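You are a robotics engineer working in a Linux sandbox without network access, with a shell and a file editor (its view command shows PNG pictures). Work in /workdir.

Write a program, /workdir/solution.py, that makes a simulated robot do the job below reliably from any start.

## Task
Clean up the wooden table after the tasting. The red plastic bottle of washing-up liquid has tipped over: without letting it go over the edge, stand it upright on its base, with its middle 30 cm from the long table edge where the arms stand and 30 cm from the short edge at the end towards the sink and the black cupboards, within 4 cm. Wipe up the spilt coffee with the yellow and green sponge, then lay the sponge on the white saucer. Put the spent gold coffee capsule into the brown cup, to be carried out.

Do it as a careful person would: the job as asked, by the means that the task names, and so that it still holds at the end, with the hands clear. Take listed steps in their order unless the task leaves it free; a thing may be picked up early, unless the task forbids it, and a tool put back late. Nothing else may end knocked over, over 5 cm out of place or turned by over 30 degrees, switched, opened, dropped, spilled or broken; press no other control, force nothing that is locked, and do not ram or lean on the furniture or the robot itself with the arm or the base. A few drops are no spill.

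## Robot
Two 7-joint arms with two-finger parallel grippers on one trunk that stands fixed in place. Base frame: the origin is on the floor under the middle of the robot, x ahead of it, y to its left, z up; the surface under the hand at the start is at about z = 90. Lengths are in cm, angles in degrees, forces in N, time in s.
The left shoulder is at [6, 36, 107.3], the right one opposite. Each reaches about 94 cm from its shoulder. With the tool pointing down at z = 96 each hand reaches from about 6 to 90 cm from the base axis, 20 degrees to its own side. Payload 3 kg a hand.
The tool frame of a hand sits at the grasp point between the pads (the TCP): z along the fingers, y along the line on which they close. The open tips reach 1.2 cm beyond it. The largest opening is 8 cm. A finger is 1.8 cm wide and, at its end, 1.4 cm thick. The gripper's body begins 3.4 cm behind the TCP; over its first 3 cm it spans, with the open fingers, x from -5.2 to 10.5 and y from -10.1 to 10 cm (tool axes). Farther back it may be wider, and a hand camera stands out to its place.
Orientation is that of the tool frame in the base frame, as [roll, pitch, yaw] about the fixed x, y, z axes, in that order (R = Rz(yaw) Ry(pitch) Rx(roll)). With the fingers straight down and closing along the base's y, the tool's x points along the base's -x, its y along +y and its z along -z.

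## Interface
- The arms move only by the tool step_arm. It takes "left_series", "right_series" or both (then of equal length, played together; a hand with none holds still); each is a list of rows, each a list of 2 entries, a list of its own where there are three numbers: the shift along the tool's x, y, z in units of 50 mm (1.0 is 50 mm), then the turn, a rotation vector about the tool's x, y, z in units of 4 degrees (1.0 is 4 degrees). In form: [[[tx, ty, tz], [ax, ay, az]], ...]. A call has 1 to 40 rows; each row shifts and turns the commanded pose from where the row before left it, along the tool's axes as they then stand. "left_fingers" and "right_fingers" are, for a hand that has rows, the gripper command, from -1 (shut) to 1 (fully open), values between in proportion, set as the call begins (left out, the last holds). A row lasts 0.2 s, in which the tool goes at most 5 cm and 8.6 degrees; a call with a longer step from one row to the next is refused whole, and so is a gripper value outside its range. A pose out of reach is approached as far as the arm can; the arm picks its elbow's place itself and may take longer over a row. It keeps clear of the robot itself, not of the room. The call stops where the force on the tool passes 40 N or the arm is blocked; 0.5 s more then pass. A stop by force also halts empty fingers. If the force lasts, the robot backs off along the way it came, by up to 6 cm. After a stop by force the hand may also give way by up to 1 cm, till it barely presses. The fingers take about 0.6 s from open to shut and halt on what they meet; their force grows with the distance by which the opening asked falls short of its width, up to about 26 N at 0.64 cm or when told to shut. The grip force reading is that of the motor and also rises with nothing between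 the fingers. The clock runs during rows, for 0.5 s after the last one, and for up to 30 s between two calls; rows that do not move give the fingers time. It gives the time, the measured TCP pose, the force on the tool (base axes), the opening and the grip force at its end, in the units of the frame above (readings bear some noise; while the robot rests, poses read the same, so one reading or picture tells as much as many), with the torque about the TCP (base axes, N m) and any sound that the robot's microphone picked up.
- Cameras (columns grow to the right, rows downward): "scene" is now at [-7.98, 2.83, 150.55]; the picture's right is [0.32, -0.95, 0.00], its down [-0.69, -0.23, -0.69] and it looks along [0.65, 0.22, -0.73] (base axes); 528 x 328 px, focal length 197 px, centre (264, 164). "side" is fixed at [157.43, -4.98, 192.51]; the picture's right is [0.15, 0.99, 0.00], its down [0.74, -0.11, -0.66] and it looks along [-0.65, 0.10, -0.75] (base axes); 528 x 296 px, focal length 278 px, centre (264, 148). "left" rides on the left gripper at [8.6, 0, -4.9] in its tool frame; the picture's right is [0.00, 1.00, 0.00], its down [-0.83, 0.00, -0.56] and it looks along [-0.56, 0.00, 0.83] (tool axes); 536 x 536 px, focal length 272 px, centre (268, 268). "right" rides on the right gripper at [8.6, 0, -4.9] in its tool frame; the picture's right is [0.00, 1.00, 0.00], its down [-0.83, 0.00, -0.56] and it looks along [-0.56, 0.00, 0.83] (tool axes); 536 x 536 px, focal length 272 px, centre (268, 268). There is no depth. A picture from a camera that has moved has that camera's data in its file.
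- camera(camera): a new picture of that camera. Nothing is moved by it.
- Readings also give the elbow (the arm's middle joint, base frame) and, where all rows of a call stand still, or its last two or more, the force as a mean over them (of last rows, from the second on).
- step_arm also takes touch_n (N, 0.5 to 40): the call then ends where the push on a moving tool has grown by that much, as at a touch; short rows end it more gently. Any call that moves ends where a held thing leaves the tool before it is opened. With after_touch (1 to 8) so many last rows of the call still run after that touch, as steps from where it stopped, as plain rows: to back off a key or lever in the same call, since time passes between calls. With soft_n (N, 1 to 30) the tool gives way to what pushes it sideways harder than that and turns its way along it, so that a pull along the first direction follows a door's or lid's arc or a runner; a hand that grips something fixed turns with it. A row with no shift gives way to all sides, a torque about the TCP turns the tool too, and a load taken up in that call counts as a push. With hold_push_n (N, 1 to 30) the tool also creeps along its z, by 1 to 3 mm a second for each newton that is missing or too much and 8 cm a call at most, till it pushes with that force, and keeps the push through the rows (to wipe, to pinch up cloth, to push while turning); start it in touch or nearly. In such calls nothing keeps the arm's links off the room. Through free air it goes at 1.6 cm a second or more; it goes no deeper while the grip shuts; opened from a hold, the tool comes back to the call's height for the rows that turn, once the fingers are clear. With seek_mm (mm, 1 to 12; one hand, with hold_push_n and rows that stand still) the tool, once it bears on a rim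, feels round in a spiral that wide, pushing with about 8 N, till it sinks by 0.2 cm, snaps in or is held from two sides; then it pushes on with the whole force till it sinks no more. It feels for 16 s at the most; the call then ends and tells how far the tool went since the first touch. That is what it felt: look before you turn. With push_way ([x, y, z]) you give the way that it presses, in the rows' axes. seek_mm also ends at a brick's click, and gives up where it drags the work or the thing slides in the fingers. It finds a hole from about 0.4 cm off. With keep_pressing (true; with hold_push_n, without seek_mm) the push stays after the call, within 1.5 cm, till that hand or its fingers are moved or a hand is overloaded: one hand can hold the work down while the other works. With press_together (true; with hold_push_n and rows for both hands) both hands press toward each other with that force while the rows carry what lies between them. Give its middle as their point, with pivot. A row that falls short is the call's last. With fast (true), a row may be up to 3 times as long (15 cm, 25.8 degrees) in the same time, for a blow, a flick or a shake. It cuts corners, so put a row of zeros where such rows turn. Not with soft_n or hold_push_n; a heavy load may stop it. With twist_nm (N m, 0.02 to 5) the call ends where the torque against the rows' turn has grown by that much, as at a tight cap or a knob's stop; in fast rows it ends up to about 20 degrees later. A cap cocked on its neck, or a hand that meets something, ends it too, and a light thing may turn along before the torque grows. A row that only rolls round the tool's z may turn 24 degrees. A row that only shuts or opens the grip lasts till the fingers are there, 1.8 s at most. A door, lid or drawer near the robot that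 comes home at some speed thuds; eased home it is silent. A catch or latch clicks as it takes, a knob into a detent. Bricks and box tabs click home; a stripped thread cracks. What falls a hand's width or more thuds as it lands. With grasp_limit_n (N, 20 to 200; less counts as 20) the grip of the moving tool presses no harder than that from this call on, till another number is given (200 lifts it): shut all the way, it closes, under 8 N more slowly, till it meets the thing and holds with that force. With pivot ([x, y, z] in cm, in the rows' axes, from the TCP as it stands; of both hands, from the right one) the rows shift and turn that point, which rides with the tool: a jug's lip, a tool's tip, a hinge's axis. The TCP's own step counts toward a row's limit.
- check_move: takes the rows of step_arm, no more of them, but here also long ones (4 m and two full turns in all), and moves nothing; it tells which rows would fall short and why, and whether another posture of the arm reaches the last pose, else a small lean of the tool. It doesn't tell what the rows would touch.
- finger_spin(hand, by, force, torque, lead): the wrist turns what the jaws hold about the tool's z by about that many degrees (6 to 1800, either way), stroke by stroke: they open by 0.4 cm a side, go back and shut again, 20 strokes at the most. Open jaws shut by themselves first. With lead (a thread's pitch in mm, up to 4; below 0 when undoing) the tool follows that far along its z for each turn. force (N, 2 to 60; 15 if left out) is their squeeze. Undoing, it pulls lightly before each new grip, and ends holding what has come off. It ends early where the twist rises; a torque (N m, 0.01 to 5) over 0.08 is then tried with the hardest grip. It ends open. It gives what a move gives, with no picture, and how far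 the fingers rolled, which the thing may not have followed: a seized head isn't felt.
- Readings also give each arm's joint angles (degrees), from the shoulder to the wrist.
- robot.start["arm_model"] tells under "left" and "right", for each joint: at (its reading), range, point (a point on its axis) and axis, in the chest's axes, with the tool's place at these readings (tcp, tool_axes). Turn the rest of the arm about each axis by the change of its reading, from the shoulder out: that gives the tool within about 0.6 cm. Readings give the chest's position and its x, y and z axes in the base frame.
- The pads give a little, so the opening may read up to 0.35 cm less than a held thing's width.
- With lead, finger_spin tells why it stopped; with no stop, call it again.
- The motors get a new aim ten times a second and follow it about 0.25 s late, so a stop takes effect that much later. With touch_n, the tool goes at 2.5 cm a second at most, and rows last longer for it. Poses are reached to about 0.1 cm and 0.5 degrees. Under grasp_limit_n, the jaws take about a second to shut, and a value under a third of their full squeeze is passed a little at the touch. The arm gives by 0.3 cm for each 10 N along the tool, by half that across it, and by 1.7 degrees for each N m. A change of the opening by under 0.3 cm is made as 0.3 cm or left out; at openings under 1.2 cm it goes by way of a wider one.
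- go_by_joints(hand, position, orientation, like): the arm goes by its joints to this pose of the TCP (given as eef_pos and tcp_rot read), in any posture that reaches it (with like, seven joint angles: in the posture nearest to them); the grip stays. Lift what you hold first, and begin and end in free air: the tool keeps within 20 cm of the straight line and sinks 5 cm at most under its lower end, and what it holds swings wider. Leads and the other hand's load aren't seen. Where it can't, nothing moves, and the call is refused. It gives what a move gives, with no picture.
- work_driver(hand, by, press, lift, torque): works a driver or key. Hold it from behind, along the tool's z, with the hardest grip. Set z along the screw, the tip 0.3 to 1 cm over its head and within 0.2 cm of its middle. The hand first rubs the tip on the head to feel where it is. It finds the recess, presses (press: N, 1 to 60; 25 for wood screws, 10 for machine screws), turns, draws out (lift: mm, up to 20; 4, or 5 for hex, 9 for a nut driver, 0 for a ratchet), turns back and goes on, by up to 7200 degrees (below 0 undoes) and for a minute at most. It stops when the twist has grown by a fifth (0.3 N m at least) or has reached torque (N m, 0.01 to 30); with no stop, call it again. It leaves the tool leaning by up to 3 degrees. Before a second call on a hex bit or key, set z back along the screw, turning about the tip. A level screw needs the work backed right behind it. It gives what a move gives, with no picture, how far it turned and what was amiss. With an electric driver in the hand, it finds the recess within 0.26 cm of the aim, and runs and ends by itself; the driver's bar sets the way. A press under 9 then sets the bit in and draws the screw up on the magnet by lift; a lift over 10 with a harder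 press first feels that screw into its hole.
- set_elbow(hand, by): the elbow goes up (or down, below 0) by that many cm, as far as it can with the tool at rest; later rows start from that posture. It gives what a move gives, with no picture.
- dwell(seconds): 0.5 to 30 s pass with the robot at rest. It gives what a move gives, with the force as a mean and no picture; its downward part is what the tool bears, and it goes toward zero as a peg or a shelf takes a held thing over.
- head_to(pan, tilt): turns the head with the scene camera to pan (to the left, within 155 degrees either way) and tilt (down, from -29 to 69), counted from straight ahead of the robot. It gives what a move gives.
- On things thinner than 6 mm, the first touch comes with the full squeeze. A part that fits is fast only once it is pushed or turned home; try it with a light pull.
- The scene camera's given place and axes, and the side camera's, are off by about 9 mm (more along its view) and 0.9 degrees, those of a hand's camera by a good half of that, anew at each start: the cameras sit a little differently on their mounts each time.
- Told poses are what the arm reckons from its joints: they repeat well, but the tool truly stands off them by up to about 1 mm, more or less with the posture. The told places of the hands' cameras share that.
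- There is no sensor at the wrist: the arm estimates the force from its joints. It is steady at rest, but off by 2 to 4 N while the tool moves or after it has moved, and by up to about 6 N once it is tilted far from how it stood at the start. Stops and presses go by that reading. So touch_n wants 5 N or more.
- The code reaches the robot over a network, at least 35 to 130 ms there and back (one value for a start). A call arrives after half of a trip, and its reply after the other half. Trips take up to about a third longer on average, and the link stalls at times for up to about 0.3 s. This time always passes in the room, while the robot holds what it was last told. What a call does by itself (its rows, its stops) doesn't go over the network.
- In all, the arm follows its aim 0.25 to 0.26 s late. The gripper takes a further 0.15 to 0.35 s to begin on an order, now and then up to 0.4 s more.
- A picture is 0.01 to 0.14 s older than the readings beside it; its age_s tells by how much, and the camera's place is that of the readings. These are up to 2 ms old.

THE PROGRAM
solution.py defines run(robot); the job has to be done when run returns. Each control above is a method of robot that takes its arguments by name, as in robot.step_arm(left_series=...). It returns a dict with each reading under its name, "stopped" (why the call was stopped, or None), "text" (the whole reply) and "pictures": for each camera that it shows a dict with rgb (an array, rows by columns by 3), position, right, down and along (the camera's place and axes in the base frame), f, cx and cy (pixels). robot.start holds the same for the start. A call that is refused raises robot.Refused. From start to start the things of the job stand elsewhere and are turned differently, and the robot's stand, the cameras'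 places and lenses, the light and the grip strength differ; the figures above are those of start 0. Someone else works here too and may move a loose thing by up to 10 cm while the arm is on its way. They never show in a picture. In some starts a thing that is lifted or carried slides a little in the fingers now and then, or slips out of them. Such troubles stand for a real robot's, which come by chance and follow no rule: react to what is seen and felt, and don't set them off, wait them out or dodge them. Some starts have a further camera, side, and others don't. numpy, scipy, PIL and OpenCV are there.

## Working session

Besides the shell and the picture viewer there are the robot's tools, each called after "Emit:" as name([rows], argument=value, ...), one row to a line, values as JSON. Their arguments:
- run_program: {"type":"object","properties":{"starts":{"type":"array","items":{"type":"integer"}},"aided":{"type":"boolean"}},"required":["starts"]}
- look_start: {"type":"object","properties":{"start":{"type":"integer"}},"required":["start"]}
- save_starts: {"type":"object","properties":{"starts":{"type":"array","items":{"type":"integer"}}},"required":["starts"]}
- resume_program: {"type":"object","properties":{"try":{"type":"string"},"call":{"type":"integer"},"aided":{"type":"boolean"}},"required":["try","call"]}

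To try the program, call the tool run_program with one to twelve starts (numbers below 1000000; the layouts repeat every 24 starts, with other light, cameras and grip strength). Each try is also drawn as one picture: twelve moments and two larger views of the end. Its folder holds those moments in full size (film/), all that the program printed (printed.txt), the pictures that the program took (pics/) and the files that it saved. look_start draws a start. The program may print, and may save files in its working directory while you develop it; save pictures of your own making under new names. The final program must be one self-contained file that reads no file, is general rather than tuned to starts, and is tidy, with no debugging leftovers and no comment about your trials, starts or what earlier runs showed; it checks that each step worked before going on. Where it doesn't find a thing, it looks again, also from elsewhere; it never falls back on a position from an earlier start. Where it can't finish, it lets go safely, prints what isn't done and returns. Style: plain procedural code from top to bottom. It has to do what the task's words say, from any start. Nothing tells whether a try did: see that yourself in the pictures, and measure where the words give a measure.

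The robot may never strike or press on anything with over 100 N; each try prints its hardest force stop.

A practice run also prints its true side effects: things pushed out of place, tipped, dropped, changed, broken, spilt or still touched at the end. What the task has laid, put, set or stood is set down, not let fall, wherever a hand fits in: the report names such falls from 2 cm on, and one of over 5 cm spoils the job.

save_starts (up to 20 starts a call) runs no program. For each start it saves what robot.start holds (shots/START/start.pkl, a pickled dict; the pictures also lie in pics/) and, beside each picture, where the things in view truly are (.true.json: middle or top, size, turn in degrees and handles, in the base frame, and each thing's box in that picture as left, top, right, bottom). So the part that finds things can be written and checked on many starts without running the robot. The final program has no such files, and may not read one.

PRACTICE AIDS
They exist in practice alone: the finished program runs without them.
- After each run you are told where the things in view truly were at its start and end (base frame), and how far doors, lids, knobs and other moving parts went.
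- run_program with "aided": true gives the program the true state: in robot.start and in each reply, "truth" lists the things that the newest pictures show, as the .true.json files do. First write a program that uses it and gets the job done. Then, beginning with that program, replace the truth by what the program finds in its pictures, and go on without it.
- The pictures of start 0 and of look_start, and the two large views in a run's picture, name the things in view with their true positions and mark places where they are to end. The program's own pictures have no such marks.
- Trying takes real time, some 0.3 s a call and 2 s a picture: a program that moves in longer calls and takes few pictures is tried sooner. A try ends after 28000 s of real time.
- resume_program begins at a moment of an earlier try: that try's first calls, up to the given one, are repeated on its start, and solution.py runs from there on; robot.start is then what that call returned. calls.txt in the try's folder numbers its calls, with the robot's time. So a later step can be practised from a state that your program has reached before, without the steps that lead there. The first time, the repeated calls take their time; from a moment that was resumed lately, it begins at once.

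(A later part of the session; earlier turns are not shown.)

Emit:
run_program(starts=[1,4,10,20,2,21], aided=true)

```text
start 1: the program ran to its end; ended at 17 s after 7 calls; force stops 1, the hardest at 40 N; side effects: sponge was laid on the spill, not wiped over it; picture: runs/009_start1/film.png
truly, at the start (base frame, cm): washing-up liquid middle [45.9, 6.8, 92.5], turned -91.0 degrees; tasting table top [70.0, 12.4, 90.0], turned -90.0 degrees; sponge middle [29.7, 57.1, 91.6]; saucer middle [55.2, 33.2, 91.0], turned -118.0 degrees; coffee capsule middle [62.1, 15.3, 91.3], turned -116.0 degrees; coffee cup middle [96.0, 21.3, 92.9], turned -142.0 degrees; kitchen scale tare button middle [47.4, 51.2, 91.9], slid to -0.0 (shut 0.0, open 0.2); tamper middle [31.9, 6.7, 94.1], turned -90.0 degrees; kitchen scale middle [56.0, 56.7, 90.9], turned -90.0 degrees
truly, at the end (base frame, cm): washing-up liquid middle [45.9, 6.8, 92.5], turned -91.0 degrees; tasting table top [70.0, 12.4, 90.0], turned -90.0 degrees; sponge middle [29.7, 57.1, 91.6]; saucer middle [55.4, 33.2, 91.0], turned -118.0 degrees; coffee capsule middle [62.1, 15.3, 91.3], turned -116.0 degrees; coffee cup middle [96.0, 21.3, 92.9], turned -142.0 degrees; kitchen scale tare button middle [47.4, 51.2, 91.9], slid to -0.0 (shut 0.0, open 0.2); kitchen scale middle [56.0, 56.7, 90.9], turned -90.0 degrees; server lid middle [88.3, 43.3, 101.7], turned -86.0 degrees; coffee server middle [88.2, 44.4, 96.0], turned -86.0 degrees; tamper middle [31.9, 6.7, 94.1], turned -90.0 degrees
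truly, parts that move: kitchen scale tare button slides from 0 (shut) to 2 (open) mm: -0 at the start, -0 to -0 on the way, -0 at the end
move right [ 30. -45. 125.] err [ 0.    0.01 -0.03] rot 0.1 F [2.6, -1.7, 0.3] T [0.2, 0.23, 0.04] w 7.99 0.1 q [20.4, -59.4, -20.8, 135.1, -18.1, 101.9, 5.5] t 3.2 
follow left [ 55.2  33.2 106.9] err [-0.13 -0.03  0.03] rot 0.2 F [2.1, 1.8, 2.0] T [-0.21, 0.07, 0.0] w 7.99 0.1 q [21.5, -9.7, -17.6, 129.3, -3.3, 60.2, -174.3] t 10.5 
move left [55.2 33.2 94.9] err [ 0.06 -0.01 -0.01] rot 0.3 F [3.5, 4.1, 1.0] T [-0.52, 0.2, 0.1] w 2.79 0.1 q [21.2, 1.1, -18.0, 137.2, 0.4, 41.8, -176.8] t 11.9 
move left [55.2 33.2 90.9] err [-0.03  0.03  0.99] rot 0.0 F [2.3, 2.5, 3.7] T [-0.33, 0.06, 0.09] w 2.79 0.1 q [20.8, 4.6, -17.5, 138.4, 2.2, 37.3, -178.1] t 14.3 stopped in row 9 (left hand): the force on the tool changed by as much as was asked; the commanded pose now lies on the row's line, as far along as the tool got
move left [57.47 33.23 91.89] err [-2.   -0.07 -0.03] rot 0.3 F [3.2, 2.3, 1.8] T [-0.35, 0.13, 0.01] w 2.79 0.2 q [20.8, 5.1, -17.4, 137.7, 2.4, 37.4, -178.2] t 15.3 stopped in row 2 (left hand): the force on the tool passed its limit at 40 N (the readings are from after the stop); the commanded pose is now the measured one
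move left [ 55.47  33.16 106.86] err [-0.1   0.07  0.02] rot 0.1 F [0.2, 0.8, 2.1] T [-0.02, -0.01, 0.07] w 2.79 0.1 q [20.3, -9.2, -16.4, 129.0, -3.1, 59.8, -174.1] t 16.7

start 4: the program ran to its end; ended at 18 s after 7 calls; force stops 0; side effects: sponge was laid on the spill, not wiped over it; picture: runs/009_start4/film.png
truly, at the start (base frame, cm): washing-up liquid middle [55.2, 3.1, 92.5], turned -91.0 degrees; tasting table top [70.0, 12.5, 90.0], turned -90.0 degrees; sponge middle [42.7, 41.2, 91.6]; saucer middle [62.8, 22.6, 91.0], turned -53.0 degrees; coffee capsule middle [71.4, 39.4, 91.3], turned -38.0 degrees; coffee cup middle [91.0, 17.8, 92.9], turned 123.0 degrees; tamper middle [41.2, 3.0, 94.1], turned -90.0 degrees
truly, at the end (base frame, cm): washing-up liquid middle [55.2, 3.1, 92.5], turned -91.0 degrees; tasting table top [70.0, 12.5, 90.0], turned -90.0 degrees; sponge middle [42.7, 41.2, 91.6]; saucer middle [65.5, 22.6, 91.0], turned -53.0 degrees; coffee capsule middle [71.4, 39.4, 91.3], turned -38.0 degrees; coffee cup middle [91.0, 17.8, 92.9], turned 123.0 degrees; kitchen scale tare button middle [56.7, 47.5, 91.9], slid to -0.0 (shut 0.0, open 0.2); server lid middle [88.3, 43.3, 101.7], turned -86.0 degrees; coffee server middle [88.2, 44.4, 96.0], turned -86.0 degrees; kitchen scale middle [65.3, 53.0, 90.9], turned -90.0 degrees; tamper middle [41.2, 3.0, 94.1], turned -90.0 degrees; coffee bag middle [89.2, -3.1, 99.2], turned -109.0 degrees
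truly, parts that move: kitchen scale tare button slides from 0 (shut) to 2 (open) mm: -0 at the start, -0 to -0 on the way, -0 at the end
move right [ 30. -45. 125.] err [ 0.   -0.04 -0.01] rot 0.2 F [1.2, 1.0, 0.1] T [-0.06, 0.16, 0.06] w 7.99 0.2 q [17.9, -58.7, -19.8, 135.2, -16.9, 101.3, 3.8] t 3.0 
follow left [ 62.8  22.6 106.9] err [-0.01 -0.06  0.05] rot 0.2 F [-0.2, -0.1, 0.8] T [0.03, -0.03, 0.03] w 7.99 0.0 q [28.9, 6.5, -16.1, 110.8, 1.9, 63.0, -168.1] t 10.4 
move left [62.8 22.6 94.9] err [-0.06  0.02  0.  ] rot 0.4 F [-2.0, -0.2, 2.7] T [0.08, -0.2, 0.07] w 2.84 0.0 q [29.8, 15.0, -17.1, 118.9, 6.0, 46.7, -170.9] t 11.8 
move left [62.8 22.6 90.9] err [-0.1  -0.05  0.93] rot 0.1 F [-2.2, -1.9, 2.0] T [0.25, -0.33, 0.33] w 2.84 0.2 q [29.0, 17.9, -16.0, 119.8, 7.0, 43.0, -171.5] t 14.5 stopped in row 11 (left hand): the force on the tool changed by as much as was asked; the commanded pose now lies on the row's line, as far along as the tool got
move left [66.   22.55 91.83] err [0.01 0.02 0.02] rot 0.1 F [-6.2, 0.3, 12.4] T [0.13, -0.2, 0.25] w 2.84 0.0 q [27.0, 22.9, -15.2, 112.2, 8.1, 46.1, -172.6] t 16.5 
move left [ 66.01  22.57 106.85] err [-0.03  0.   -0.58] rot 0.1 F [-1.1, -1.6, 2.3] T [0.07, -0.07, 0.02] w 2.84 0.1 q [26.3, 12.3, -14.8, 104.2, 3.5, 64.1, -169.8] t 17.9

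start 10: the program ran to its end; ended at 17 s after 7 calls; force stops 1, the hardest at 40 N; side effects: sponge was laid on the spill, not wiped over it; picture: runs/009_start10/film.png
truly, at the start (base frame, cm): washing-up liquid middle [53.6, 3.1, 92.5], turned -91.0 degrees; tasting table top [70.0, 12.5, 90.0], turned -90.0 degrees; sponge middle [39.3, 36.6, 91.6]; saucer middle [59.9, 32.9, 91.0], turned 112.0 degrees; coffee capsule middle [78.4, 22.7, 91.3], turned 15.0 degrees; coffee cup middle [99.0, 15.6, 92.9], turned -157.0 degrees; kitchen scale tare button middle [55.1, 47.5, 91.9], slid to -0.0 (shut 0.0, open 0.2); tamper middle [39.6, 3.0, 94.1], turned -90.0 degrees; kitchen scale middle [63.7, 53.0, 90.9], turned -90.0 degrees
truly, at the end (base frame, cm): washing-up liquid middle [53.6, 3.1, 92.5], turned -91.0 degrees; tasting table top [70.0, 12.5, 90.0], turned -90.0 degrees; sponge middle [39.3, 36.6, 91.6]; saucer middle [60.0, 32.9, 91.0], turned 111.0 degrees; coffee capsule middle [78.4, 22.7, 91.3], turned 15.0 degrees; coffee cup middle [99.0, 15.6, 92.9], turned -157.0 degrees; kitchen scale tare button middle [55.1, 47.5, 91.9], slid to -0.0 (shut 0.0, open 0.2); kitchen scale middle [63.7, 53.0, 90.9], turned -90.0 degrees; server lid middle [88.3, 43.3, 101.7], turned -86.0 degrees; coffee server middle [88.2, 44.4, 96.0], turned -86.0 degrees; tamper middle [39.6, 3.0, 94.1], turned -90.0 degrees
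truly, parts that move: kitchen scale tare button slides from 0 (shut) to 2 (open) mm: -0 at the start, -0 to -0 on the way, -0 at the end
move right [ 30. -45. 125.] err [-0.03  0.06  0.03] rot 0.1 F [-2.3, 0.6, -0.5] T [0.07, -0.23, 0.0] w 7.99 0.0 q [16.4, -58.3, -18.9, 135.3, -16.2, 101.1, 2.9] t 2.8 
follow left [ 59.9  32.9 106.9] err [-0.05 -0.02  0.06] rot 0.4 F [-1.9, 1.9, -0.3] T [-0.36, -0.15, 0.06] w 7.99 0.0 q [18.6, -1.4, -15.2, 120.5, -0.5, 60.7, -176.7] t 10.2 
move left [59.9 32.9 94.9] err [-0.06  0.07 -0.08] rot 0.5 F [-1.8, 1.5, -0.4] T [-0.23, -0.07, 0.04] w 2.81 0.1 q [17.5, 8.1, -14.4, 128.2, 2.8, 43.9, -178.6] t 11.7 
move left [59.9 32.9 90.9] err [0.05 0.03 0.87] rot 0.0 F [-1.0, 1.4, -0.4] T [-0.12, -0.17, -0.01] w 2.81 0.1 q [16.9, 11.6, -13.6, 128.9, 4.2, 39.8, -179.5] t 14.3 stopped in row 10 (left hand): the force on the tool changed by as much as was asked; the commanded pose now lies on the row's line, as far along as the tool got
move left [64.45 32.93 91.77] err [-4.31 -0.09 -0.02] rot 0.2 F [-1.8, 1.6, -0.8] T [-0.22, -0.03, -0.01] w 2.81 0.1 q [16.8, 11.9, -13.5, 128.4, 4.2, 40.0, -179.4] t 15.3 stopped in row 2 (left hand): the force on the tool passed its limit at 40 N (the readings are from after the stop); the commanded pose is now the measured one
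move left [ 60.14  32.84 106.75] err [ 0.03  0.   -0.02] rot 0.1 F [-0.9, -0.4, -0.4] T [-0.04, 0.05, -0.06] w 2.81 0.1 q [16.5, -0.8, -13.1, 120.0, -0.3, 60.6, -176.2] t 16.7

start 20: the program ran to its end; ended at 18 s after 7 calls; force stops 0; side effects: saucer was pushed out of place; sponge was laid on the spill, not wiped over it; picture: runs/009_start20/film.png
truly, at the start (base frame, cm): washing-up liquid middle [55.3, -6.9, 92.5], turned -91.0 degrees; tasting table top [70.0, 2.5, 90.0], turned -90.0 degrees; sponge middle [34.6, 40.4, 91.6]; saucer middle [52.7, 25.4, 91.0], turned -90.0 degrees; coffee capsule middle [60.1, -1.9, 91.3], turned -13.0 degrees; coffee cup middle [94.3, 14.9, 92.9], turned 100.0 degrees; kitchen scale tare button middle [56.8, 37.5, 91.9], slid to -0.0 (shut 0.0, open 0.2); tamper middle [41.3, -7.0, 94.1], turned -90.0 degrees; kitchen scale middle [65.4, 43.0, 90.9], turned -90.0 degrees
truly, at the end (base frame, cm): washing-up liquid middle [55.3, -6.9, 92.5], turned -91.0 degrees; tasting table top [70.0, 2.5, 90.0], turned -90.0 degrees; sponge middle [34.6, 40.4, 91.6]; saucer middle [57.3, 19.0, 91.0], turned -102.0 degrees; coffee capsule middle [60.1, -1.9, 91.3], turned -13.0 degrees; coffee cup middle [94.3, 14.9, 92.9], turned 100.0 degrees; kitchen scale tare button middle [56.8, 37.5, 91.9], slid to -0.0 (shut 0.0, open 0.2); kitchen scale middle [65.4, 43.0, 90.9], turned -90.0 degrees; tamper middle [41.3, -7.0, 94.1], turned -90.0 degrees; server lid middle [88.3, 33.3, 101.7], turned -86.0 degrees; coffee server middle [88.2, 34.4, 96.0], turned -86.0 degrees
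truly, parts that move: kitchen scale tare button slides from 0 (shut) to 2 (open) mm: -0 at the start, -0 to -0 on the way, -0 at the end
move right [ 30. -45. 125.] err [-0.06  0.01  0.04] rot 0.1 F [-1.0, 3.1, 0.3] T [-0.29, 0.05, -0.07] w 8.0 0.1 q [6.4, -56.0, -14.4, 135.7, -11.8, 99.0, -3.6] t 2.4 
follow left [ 52.7  25.4 106.9] err [-0.05 -0.04 -0.08] rot 0.1 F [1.0, 0.8, -0.4] T [-0.01, 0.15, -0.14] w 8.0 0.0 q [26.8, -11.8, -13.4, 132.0, -3.0, 59.6, -164.8] t 9.9 
move left [52.7 25.4 94.9] err [0.03 0.04 0.05] rot 0.3 F [1.4, 0.1, 0.3] T [0.01, 0.15, -0.26] w 2.81 0.1 q [26.6, -1.3, -13.8, 140.1, -0.5, 41.0, -166.8] t 11.6 
move left [52.7 25.4 90.9] err [ 0.03 -0.01  0.63] rot 0.1 F [2.1, 0.2, 0.6] T [0.06, 0.17, -0.18] w 2.81 0.1 q [26.3, 2.9, -13.5, 141.2, 1.2, 35.6, -168.1] t 14.4 stopped in row 11 (left hand): the force on the tool changed by as much as was asked; the commanded pose now lies on the row's line, as far along as the tool got
move left [52.73 25.39 91.53] err [ 0.29 -0.05 -0.09] rot 0.9 F [4.2, -0.1, 11.5] T [-0.05, -0.05, -0.06] w 2.81 0.9 q [24.5, 3.4, -11.8, 140.9, 2.3, 35.2, -194.8] t 16.7 
move left [ 53.02  25.34 106.44] err [-0.09 -0.17 -0.59] rot 1.2 F [2.7, -0.1, -1.2] T [0.17, 0.2, -0.39] w 2.81 0.1 q [24.1, -10.4, -10.7, 132.0, -2.4, 58.6, -191.2] t 18.1

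start 2: the program ran to its end; ended at 19 s after 7 calls; force stops 0; side effects: sponge was laid on the spill, not wiped over it; picture: runs/009_start2/film.png
truly, at the start (base frame, cm): washing-up liquid middle [50.9, 2.0, 92.5], turned -91.0 degrees; tasting table top [75.0, 7.5, 90.0], turned -90.0 degrees; sponge middle [34.9, 53.4, 91.6]; saucer middle [65.4, 18.9, 91.0], turned 83.0 degrees; coffee capsule middle [95.7, 21.8, 91.3], turned -72.0 degrees; coffee cup middle [91.2, 7.3, 92.9], turned -164.0 degrees; kitchen scale tare button middle [52.4, 46.4, 91.9], slid to -0.0 (shut 0.0, open 0.2); kitchen scale middle [61.0, 51.9, 90.9], turned -90.0 degrees; tamper middle [36.9, 1.9, 94.1], turned -90.0 degrees
truly, at the end (base frame, cm): washing-up liquid middle [50.9, 2.0, 92.5], turned -91.0 degrees; tasting table top [75.0, 7.5, 90.0], turned -90.0 degrees; sponge middle [34.9, 53.4, 91.6]; saucer middle [65.6, 18.9, 91.0], turned 42.0 degrees; coffee capsule middle [95.7, 21.8, 91.3], turned -72.0 degrees; coffee cup middle [91.2, 7.3, 92.9], turned -164.0 degrees; server lid middle [93.3, 38.3, 101.7], turned -86.0 degrees; tamper middle [36.9, 1.9, 94.1], turned -90.0 degrees; coffee server middle [93.2, 39.4, 96.0], turned -86.0 degrees; kitchen scale middle [61.0, 51.9, 90.9], turned -90.0 degrees; coffee bag middle [94.2, -8.1, 99.2], turned -109.0 degrees
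truly, parts that move: kitchen scale tare button slides from 0 (shut) to 2 (open) mm: -0 at the start, -0 to -0 on the way, -0 at the end
move right [ 30. -45. 125.] err [-0.03  0.04  0.04] rot 0.2 F [-0.5, 0.7, -0.5] T [-0.03, -0.05, -0.05] w 7.99 0.1 q [16.5, -58.3, -19.0, 135.2, -16.2, 101.1, 2.9] t 2.8 
follow left [ 65.4  18.9 106.9] err [ 0.04  0.   -0.11] rot 0.4 F [0.5, 0.6, 1.6] T [-0.01, 0.06, 0.14] w 7.99 0.0 q [14.2, 12.4, 1.9, 102.8, -0.2, 65.0, -163.8] t 9.9 
move left [65.4 18.9 94.9] err [0.01 0.02 0.08] rot 0.4 F [0.0, 0.2, 1.1] T [0.04, 0.12, -0.03] w 2.79 0.0 q [13.7, 19.7, 2.5, 110.8, -1.0, 49.4, -163.2] t 11.0 
move left [65.4 18.9 90.9] err [ 0.02 -0.01  0.96] rot 0.1 F [0.3, 0.2, -0.1] T [-0.03, 0.09, 0.08] w 2.79 0.1 q [13.4, 22.5, 2.8, 111.7, -1.5, 45.7, -162.9] t 13.7 stopped in row 11 (left hand): the force on the tool changed by as much as was asked; the commanded pose now lies on the row's line, as far along as the tool got
move left [65.42 18.89 91.86] err [ 0.13  0.01 -0.01] rot 0.3 F [-1.5, -0.8, 15.5] T [0.31, -0.01, 0.15] w 2.75 0.1 q [5.9, 23.1, 10.8, 111.3, -6.0, 46.1, -204.7] t 17.5 
move left [ 65.55  18.9  106.85] err [-0.07  0.11 -0.63] rot 0.5 F [0.4, -0.5, -0.8] T [0.08, 0.13, 0.04] w 2.79 0.0 q [3.9, 13.0, 13.1, 103.1, -3.0, 64.4, -207.0] t 18.8

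start 21: the program ran to its end; ended at 17 s after 7 calls; force stops 1, the hardest at 40 N; side effects: sponge was laid on the spill, not wiped over it; picture: runs/009_start21/film.png
truly, at the start (base frame, cm): washing-up liquid middle [59.4, 3.1, 92.5], turned -91.0 degrees; tasting table top [75.0, 12.4, 90.0], turned -90.0 degrees; sponge middle [36.4, 36.6, 91.6]; saucer middle [66.3, 20.1, 91.0], turned -22.0 degrees; coffee capsule middle [76.7, 4.7, 91.3], turned -26.0 degrees; coffee cup middle [95.2, 26.9, 92.9], turned 179.0 degrees; tamper middle [45.4, 3.0, 94.1], turned -90.0 degrees; kitchen scale tare button middle [60.9, 47.5, 91.9], slid to -0.0 (shut 0.0, open 0.2)
truly, at the end (base frame, cm): washing-up liquid middle [59.4, 3.1, 92.5], turned -91.0 degrees; tasting table top [75.0, 12.4, 90.0], turned -90.0 degrees; sponge middle [36.4, 36.6, 91.6]; saucer middle [66.4, 20.0, 91.0], turned -22.0 degrees; coffee capsule middle [76.7, 4.7, 91.3], turned -26.0 degrees; coffee cup middle [95.2, 26.9, 92.9], turned 179.0 degrees; tamper middle [45.4, 3.0, 94.1], turned -90.0 degrees; server lid middle [93.3, 43.3, 101.7], turned -86.0 degrees; kitchen scale middle [69.5, 53.0, 90.9], turned -90.0 degrees; coffee bag middle [94.2, -3.1, 99.2], turned -109.0 degrees; coffee server middle [93.2, 44.4, 96.0], turned -86.0 degrees
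truly, parts that move: kitchen scale tare button slides from 0 (shut) to 2 (open) mm: -0 at the start, -0 to -0 on the way, -0 at the end
move right [ 30. -45. 125.] err [0.04 0.   0.02] rot 0.2 F [-0.7, -0.7, 0.7] T [0.21, 0.11, 0.11] w 8.0 0.1 q [11.4, -56.7, -16.8, 135.4, -14.0, 99.9, -0.5] t 3.0 
follow left [ 66.3  20.1 106.9] err [-0.03 -0.09  0.08] rot 0.3 F [-0.2, 2.8, 0.1] T [-0.36, -0.02, -0.07] w 8.0 0.2 q [16.4, 13.2, -1.6, 101.3, 0.4, 65.6, -165.7] t 10.4 
move left [66.3 20.1 94.9] err [-0.02  0.04 -0.02] rot 0.2 F [-0.3, 1.2, 0.0] T [-0.19, -0.1, -0.12] w 2.77 0.1 q [15.4, 20.7, -0.7, 109.2, 0.3, 50.3, -165.7] t 11.8 
move left [66.3 20.1 90.9] err [0.   0.04 0.93] rot 0.1 F [0.6, 1.7, 0.9] T [-0.13, -0.03, -0.02] w 2.77 0.5 q [16.9, 23.4, -2.4, 110.1, 1.3, 46.7, -166.3] t 14.2 stopped in row 10 (left hand): the force on the tool changed by as much as was asked; the commanded pose now lies on the row's line, as far along as the tool got
move left [72.3  20.14 91.83] err [-5.85 -0.02  0.01] rot 0.4 F [-0.6, 1.9, 1.8] T [-0.14, -0.07, -0.11] w 2.77 0.0 q [16.9, 23.7, -2.3, 109.7, 1.3, 46.9, -166.3] t 15.2 stopped in row 2 (left hand): the force on the tool passed its limit at 40 N (the readings are from after the stop); the commanded pose is now the measured one
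move left [ 66.45  20.12 106.84] err [0.01 0.08 0.03] rot 0.1 F [0.7, 1.5, -1.2] T [-0.25, -0.03, -0.19] w 2.77 0.1 q [15.8, 13.5, -1.2, 101.1, 0.3, 65.6, -165.7] t 16.6
```

Emit:
look_start(start=14)

```text
clock: 0.0
left_eef_pos: [57.83, 29.96, 127.39]
left_tcp_rot: [180.0, 0.0, 180.0]
left_force: [0.0, 0.0, 0.0]
left_torque: [0.0, 0.0, 0.0]
left_grip_width: 7.99
left_finger_force: 0.1
left_joint angles: [4.8, -5.7, 1.7, 95.3, 0.2, 90.4, 6.5]
left_elbow: [11.0, 35.29, 139.61]
right_eef_pos: [50.45, -22.62, 132.25]
right_tcp_rot: [179.9, -0.1, -179.9]
right_force: [0.0, 0.0, 0.0]
right_torque: [0.0, 0.0, 0.0]
right_grip_width: 7.99
right_finger_force: 0.0
right_joint angles: [5.7, -13.8, 9.1, 96.4, 2.3, 97.3, 14.7]
right_elbow: [6.19, -34.7, 139.93]
chest position: [0.0, -0.0, 107.29]
chest axes: [[1.0, 0.0, 0.0], [0.0, 1.0, 0.0], [0.0, 0.0, 1.0]]
head pan, tilt: [3.6, 45.0]
pictures: runs/010_start14/pics/000_scene.png, runs/010_start14/pics/000_right.png, runs/010_start14/pics/000_left.png, runs/010_start14/pics/000_side.png
```

```bash
cd /workdir && ls && ls dev runs shots | head -120 && cat dev/lib0.py dev/kin0.py dev/vis0.py
```

```text
dev
pics
runs
shots
solution.py
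start0
dev:
e1.py
e2.py
e3.py
e4.py
e5.py
e6.py
e7.py
kin0.py
lib0.py
m.png
m1.png
m2.png
m3.png
mont.py
summ.py
vis0.py

runs:
003_start0
004_start0
005_start0
006_start0
007_start10
008_start14
008_start19
008_start3
009_start1
009_start10
009_start2
009_start20
009_start21
009_start4
010_start14

shots:
0
1
10
11
12
13
14
15
16
17
18
19
2
20
21
22
23
24
25
26
27
28
29
3
30
31
32
33
34
35
36
37
38
39
4
5
6
7
8
9
import numpy as np, cv2, pickle
from scipy.spatial.transform import Rotation as Rot
np.set_printoptions(precision=2, suppress=True, linewidth=160)
S = {}
def unit(v):
    v=np.asarray(v,float); return v/np.linalg.norm(v)
def note(r):
    S['r']={**S.get('r',{}),**r}; return r
def pose(h):
    r=S['r']; return np.array(r[h+'_eef_pos'],float), Rot.from_euler('xyz',r[h+'_tcp_rot'],degrees=True).as_matrix()
def frame(heading,pitch,spin=0):
    """fingers point along heading, pitch below level; spin 0: camera on top/far side"""
    a,b=np.radians([heading,pitch])
    z=np.array([np.cos(a)*np.cos(b),np.sin(a)*np.cos(b),-np.sin(b)])
    x=np.array([np.cos(a)*np.sin(b),np.sin(a)*np.sin(b),np.cos(b)])
    return np.c_[x,np.cross(z,x),z]@Rot.from_euler('z',spin,degrees=True).as_matrix()
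def rows_to(p,R,p1,R1,step=4.0,turn=8.0):
    rv=Rot.from_matrix(R.T@R1).as_rotvec(degrees=True)
    n=int(max(1,np.ceil(np.linalg.norm(p1-p)/step),np.ceil(np.linalg.norm(rv)/turn)))
    dR=Rot.from_rotvec(rv/n,degrees=True).as_matrix(); rows=[]
    for i in range(n):
        rows.append([list(map(float,R.T@(p1-p)/n/5)),list(map(float,rv/n/4))]); R=R@dR
    return rows
def move(h,p1,R1=None,step=4.0,turn=8.0,fingers=None,**kw):
    p,R=pose(h); p1=np.array(p1,float)
    if R1 is None: R1=R
    rows=rows_to(p,R,p1,R1,step,turn)
    for i in range(0,len(rows),40):
        a={h+'_series':rows[i:i+40],**kw}
        if fingers is not None: a[h+'_fingers']=fingers
        r=note(S['robot'].step_arm(**a))
        if r['stopped']: break
    p,R=pose(h)
    print('move',h,p1,'err',p-p1,'rot %.1f'%Rot.from_matrix(R.T@R1).magnitude().__mul__(57.3),'F',r[h+'_force'],'T',r[h+'_torque'],'w',r[h+'_grip_width'],r[h+'_finger_force'],'q',r[h+'_joint angles'],'t',r['clock'],r['stopped'] or '')
    return r
def grip(h,v,n=4,**kw):
    r=note(S['robot'].step_arm(**{h+'_series':[[[0,0,0],[0,0,0]]]*n,h+'_fingers':v},**kw))
    print('grip',h,v,'w',r[h+'_grip_width'],r[h+'_finger_force'],'F',r[h+'_force'],'t',r['clock'],r['stopped'] or ''); return r
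def joints(h,p,R,like=None):
    a=dict(hand=h,position=list(map(float,p)),orientation=list(map(float,Rot.from_matrix(R).as_euler('xyz',degrees=True))))
    if like is not None: a['like']=list(map(float,like))
    try: r=note(S['robot'].go_by_joints(**a))
    except S['robot'].Refused as e: print('refused',e); return None
    print('joints',h,np.array(p),'err',pose(h)[0]-p,'q',r[h+'_joint angles'],'t',r['clock'],r['stopped'] or ''); return r
def shot(c):
    r=note(S['robot'].camera(camera=c)); p=dict(r['pictures'][c]); p['cam']=c
    if c in('left','right'): p['tcp'],p['R']=pose(c)
    p['truth']=r.get('truth')
    S.setdefault('pics',[]).append(p); pickle.dump(S['pics'],open('pics.pkl','wb')); return p
def truth(name):
    t=S['r'].get('truth'); t=t['things'] if isinstance(t,dict) else t
    for x in t: S.setdefault('truth',{})[x['name']]=x
    return S['truth'].get(name)
def turn_about(axis, rad):
    x,y,z=axis; K=np.array([[0,-z,y],[z,0,-x],[-y,x,0]])
    return np.eye(3)+np.sin(rad)*K+(1-np.cos(rad))*K@K
def fk(h,q):
    m=S['model'][h]; R=np.eye(3); t=np.array([0,0,107.29]); pts=[]; axs=[]
    for a0,p,ax,a in zip(m['at'],m['point'],m['axis'],q):
        p=np.array(p); ax=unit(ax)
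        pts.append(R@p+t); axs.append(R@ax)
        D=turn_about(ax,np.radians(a-a0)); t=t+R@(p-D@p); R=R@D
    return R@np.array(m['tcp'])+t, R@np.array(m['tool_axes']).T, np.array(pts), np.array(axs)
def ik(h,p,R,q,iters=60):
    q=np.array(q,float); lim=np.array(S['model'][h]['range'])+[4,-4]; lim[3,0]=30
    for i in range(iters):
        p0,R0,pts,axs=fk(h,q)
        e=np.r_[p-p0,30*Rot.from_matrix(R@R0.T).as_rotvec()]
        if np.linalg.norm(e)<0.05: break
        J=np.r_[np.cross(axs,p0-pts).T,30*axs.T]
        Ji=J.T@np.linalg.inv(J@J.T+1.0*np.eye(6))
        b=np.zeros(7); b[2]=-np.radians(q[2])*0.3*(i<iters//2)
        d=np.degrees(Ji@e+b-Ji@J@b); d*=min(1,20/abs(d).max())
        q=np.clip(q+d,lim[:,0],lim[:,1])
    return q,np.linalg.norm(e)
def follow(h,poses,step=4.0,turn=7.0,**kw):
    p,R=pose(h); rows=[]
    for p1,R1 in poses:
        rows+=rows_to(p,R,np.array(p1,float),R1,step,turn); p,R=np.array(p1,float),R1
    for i in range(0,len(rows),40):
        r=note(S['robot'].step_arm(**{h+'_series':rows[i:i+40]},**kw))
        if r['stopped']: break
    p0,R0=pose(h)
    print('follow',h,p,'err',p0-p,'rot %.1f'%(Rot.from_matrix(R.T@R0).magnitude()*57.3),'F',r[h+'_force'],'T',r[h+'_torque'],'w',r[h+'_grip_width'],r[h+'_finger_force'],'q',r[h+'_joint angles'],'t',r['clock'],r['stopped'] or '')
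    return r
def swing(h,p1,R1,seed,**kw):
    q0=np.array(S['r'][h+'_joint angles']); q1,e=ik(h,np.array(p1,float),R1,seed); p0=pose(h)[0]
    n=int(abs(q1-q0).max()/5)+2
    return follow(h,[(p0+(p1-p0)*t,fk(h,q0+(q1-q0)*t)[1]) for t in np.linspace(0,1,n)[1:-1]]+[(p1,R1)],**kw)
def tell(*names):
    for n in names: print('   truth',truth(n))
import numpy as np, cv2, pickle
def project(p,P):
    d=np.asarray(P,float)-p['position']; z=d@p['along']
    return np.stack([p['cx']+p['f']*(d@p['right'])/z,p['cy']+p['f']*(d@p['down'])/z],-1)
def top(p,x0,x1,y0,y1,z,res):
    xs=np.arange(x1,x0,-res); ys=np.arange(y1,y0,-res)
    X,Y=np.meshgrid(xs,ys,indexing='ij'); uv=project(p,np.dstack([X,Y,np.full_like(X,z)])).astype(np.float32)-0.5
    return cv2.remap(p['rgb'],uv[...,0],uv[...,1],cv2.INTER_CUBIC),xs,ys
```

```bash
cd /workdir && ls runs/010_start14 runs/010_start14/pics; ls shots/0 shots/0/pics; cat shots/0/pics/000_scene.true.json | head -80; cat dev/e7.py
```

```text
runs/010_start14:
pics

runs/010_start14/pics:
000_left.json
000_left.png
000_right.json
000_right.png
000_scene.json
000_scene.png
000_side.json
000_side.png
shots/0:
pics
start.pkl

shots/0/pics:
000_left.json
000_left.png
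000_left.true.json
000_right.json
000_right.png
000_right.true.json
000_scene.json
000_scene.png
000_scene.true.json
000_side.json
000_side.png
000_side.true.json
{"time_s": 0.0, "things": [{"name": "washing-up liquid", "centre": [49.9, 13.1, 92.5], "size": [7.8, 5.0, 22.5], "yaw": -91.0, "tilt": 90, "foot_top_z": [89.8, 95.2], "box": [273, 141, 300, 183]}, {"name": "tasting table", "top": [70.0, 22.5, 90.0], "size": [116.5, 96.0], "yaw": -90.0}, {"name": "sponge", "centre": [29.1, 53.3, 91.6], "corners": [[34.5, 53.4, 90.3], [31.1, 58.3, 90.3], [23.7, 53.3, 91.7], [27.1, 48.3, 90.3]], "top_z": 93.2, "box": [167, 160, 187, 184]}, {"name": "saucer", "centre": [77.1, 35.9, 91.0], "size": [15.0, 14.8, 2.0], "yaw": -175.0, "tilt": 0, "foot_top_z": [90.0, 92.0], "box": [247, 108, 275, 124]}, {"name": "coffee capsule", "centre": [63.7, 10.3, 91.3], "size": [3.7, 3.7, 2.6], "yaw": 37.0, "tilt": 0, "foot_top_z": [90.0, 92.6], "box": [298, 139, 306, 147]}, {"name": "coffee cup", "centre": [98.1, 22.7, 92.9], "size": [12.5, 9.9, 5.9], "yaw": 102.0, "tilt": 0, "foot_top_z": [90.0, 95.9], "handles": [[99.3, 17.2, 93.4]], "box": [284, 91, 305, 106]}, {"name": "kitchen scale tare button", "centre": [51.4, 57.5, 91.9], "handles": [[51.4, 57.5, 92.1]], "moves": "slides", "axis": [0.0, 0.0, -1.0], "now": -0.0, "shut_open": [0.0, 0.2]}, {"name": "kitchen scale", "centre": [60.0, 63.0, 90.9], "size": [17.0, 22.0, 1.8], "yaw": -90.0, "tilt": 0, "foot_top_z": [90.0, 91.8], "box": [173, 111, 223, 140]}, {"name": "tamper", "centre": [35.9, 13.0, 94.1], "size": [5.6, 5.6, 8.2], "yaw": -90.0, "tilt": 0, "foot_top_z": [90.0, 98.2], "box": [273, 171, 288, 194]}]}def run(robot):
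    S['robot']=robot; note(robot.start); S['model']=robot.start['arm_model']
    move('right',[30,-45,125])
    sa=np.array(truth('saucer')['centre'])
    d,rot={(55,33):(2.3,0),(63,23):(3.3,0),(60,33):(4.5,0),(53,25):(0,26),(65,19):(0,45),(66,20):(6,0)}[(round(sa[0]),round(sa[1]))]
    g=np.r_[sa[:2],91.9]; R=frame(0,90)
    swing('left',g+[0,0,15],R,[0,20,0,90,0,90,-180]); move('left',g+[0,0,3],fingers=-0.3)
    move('left',g-[0,0,1],step=0.4,touch_n=5)
    p=pose('left')[0]
    move('left',p+[d,0,0],frame(-rot,90),step=0.5,turn=3,hold_push_n=12)
    move('left',pose('left')[0]+[0,0,15]); shot('left')
```

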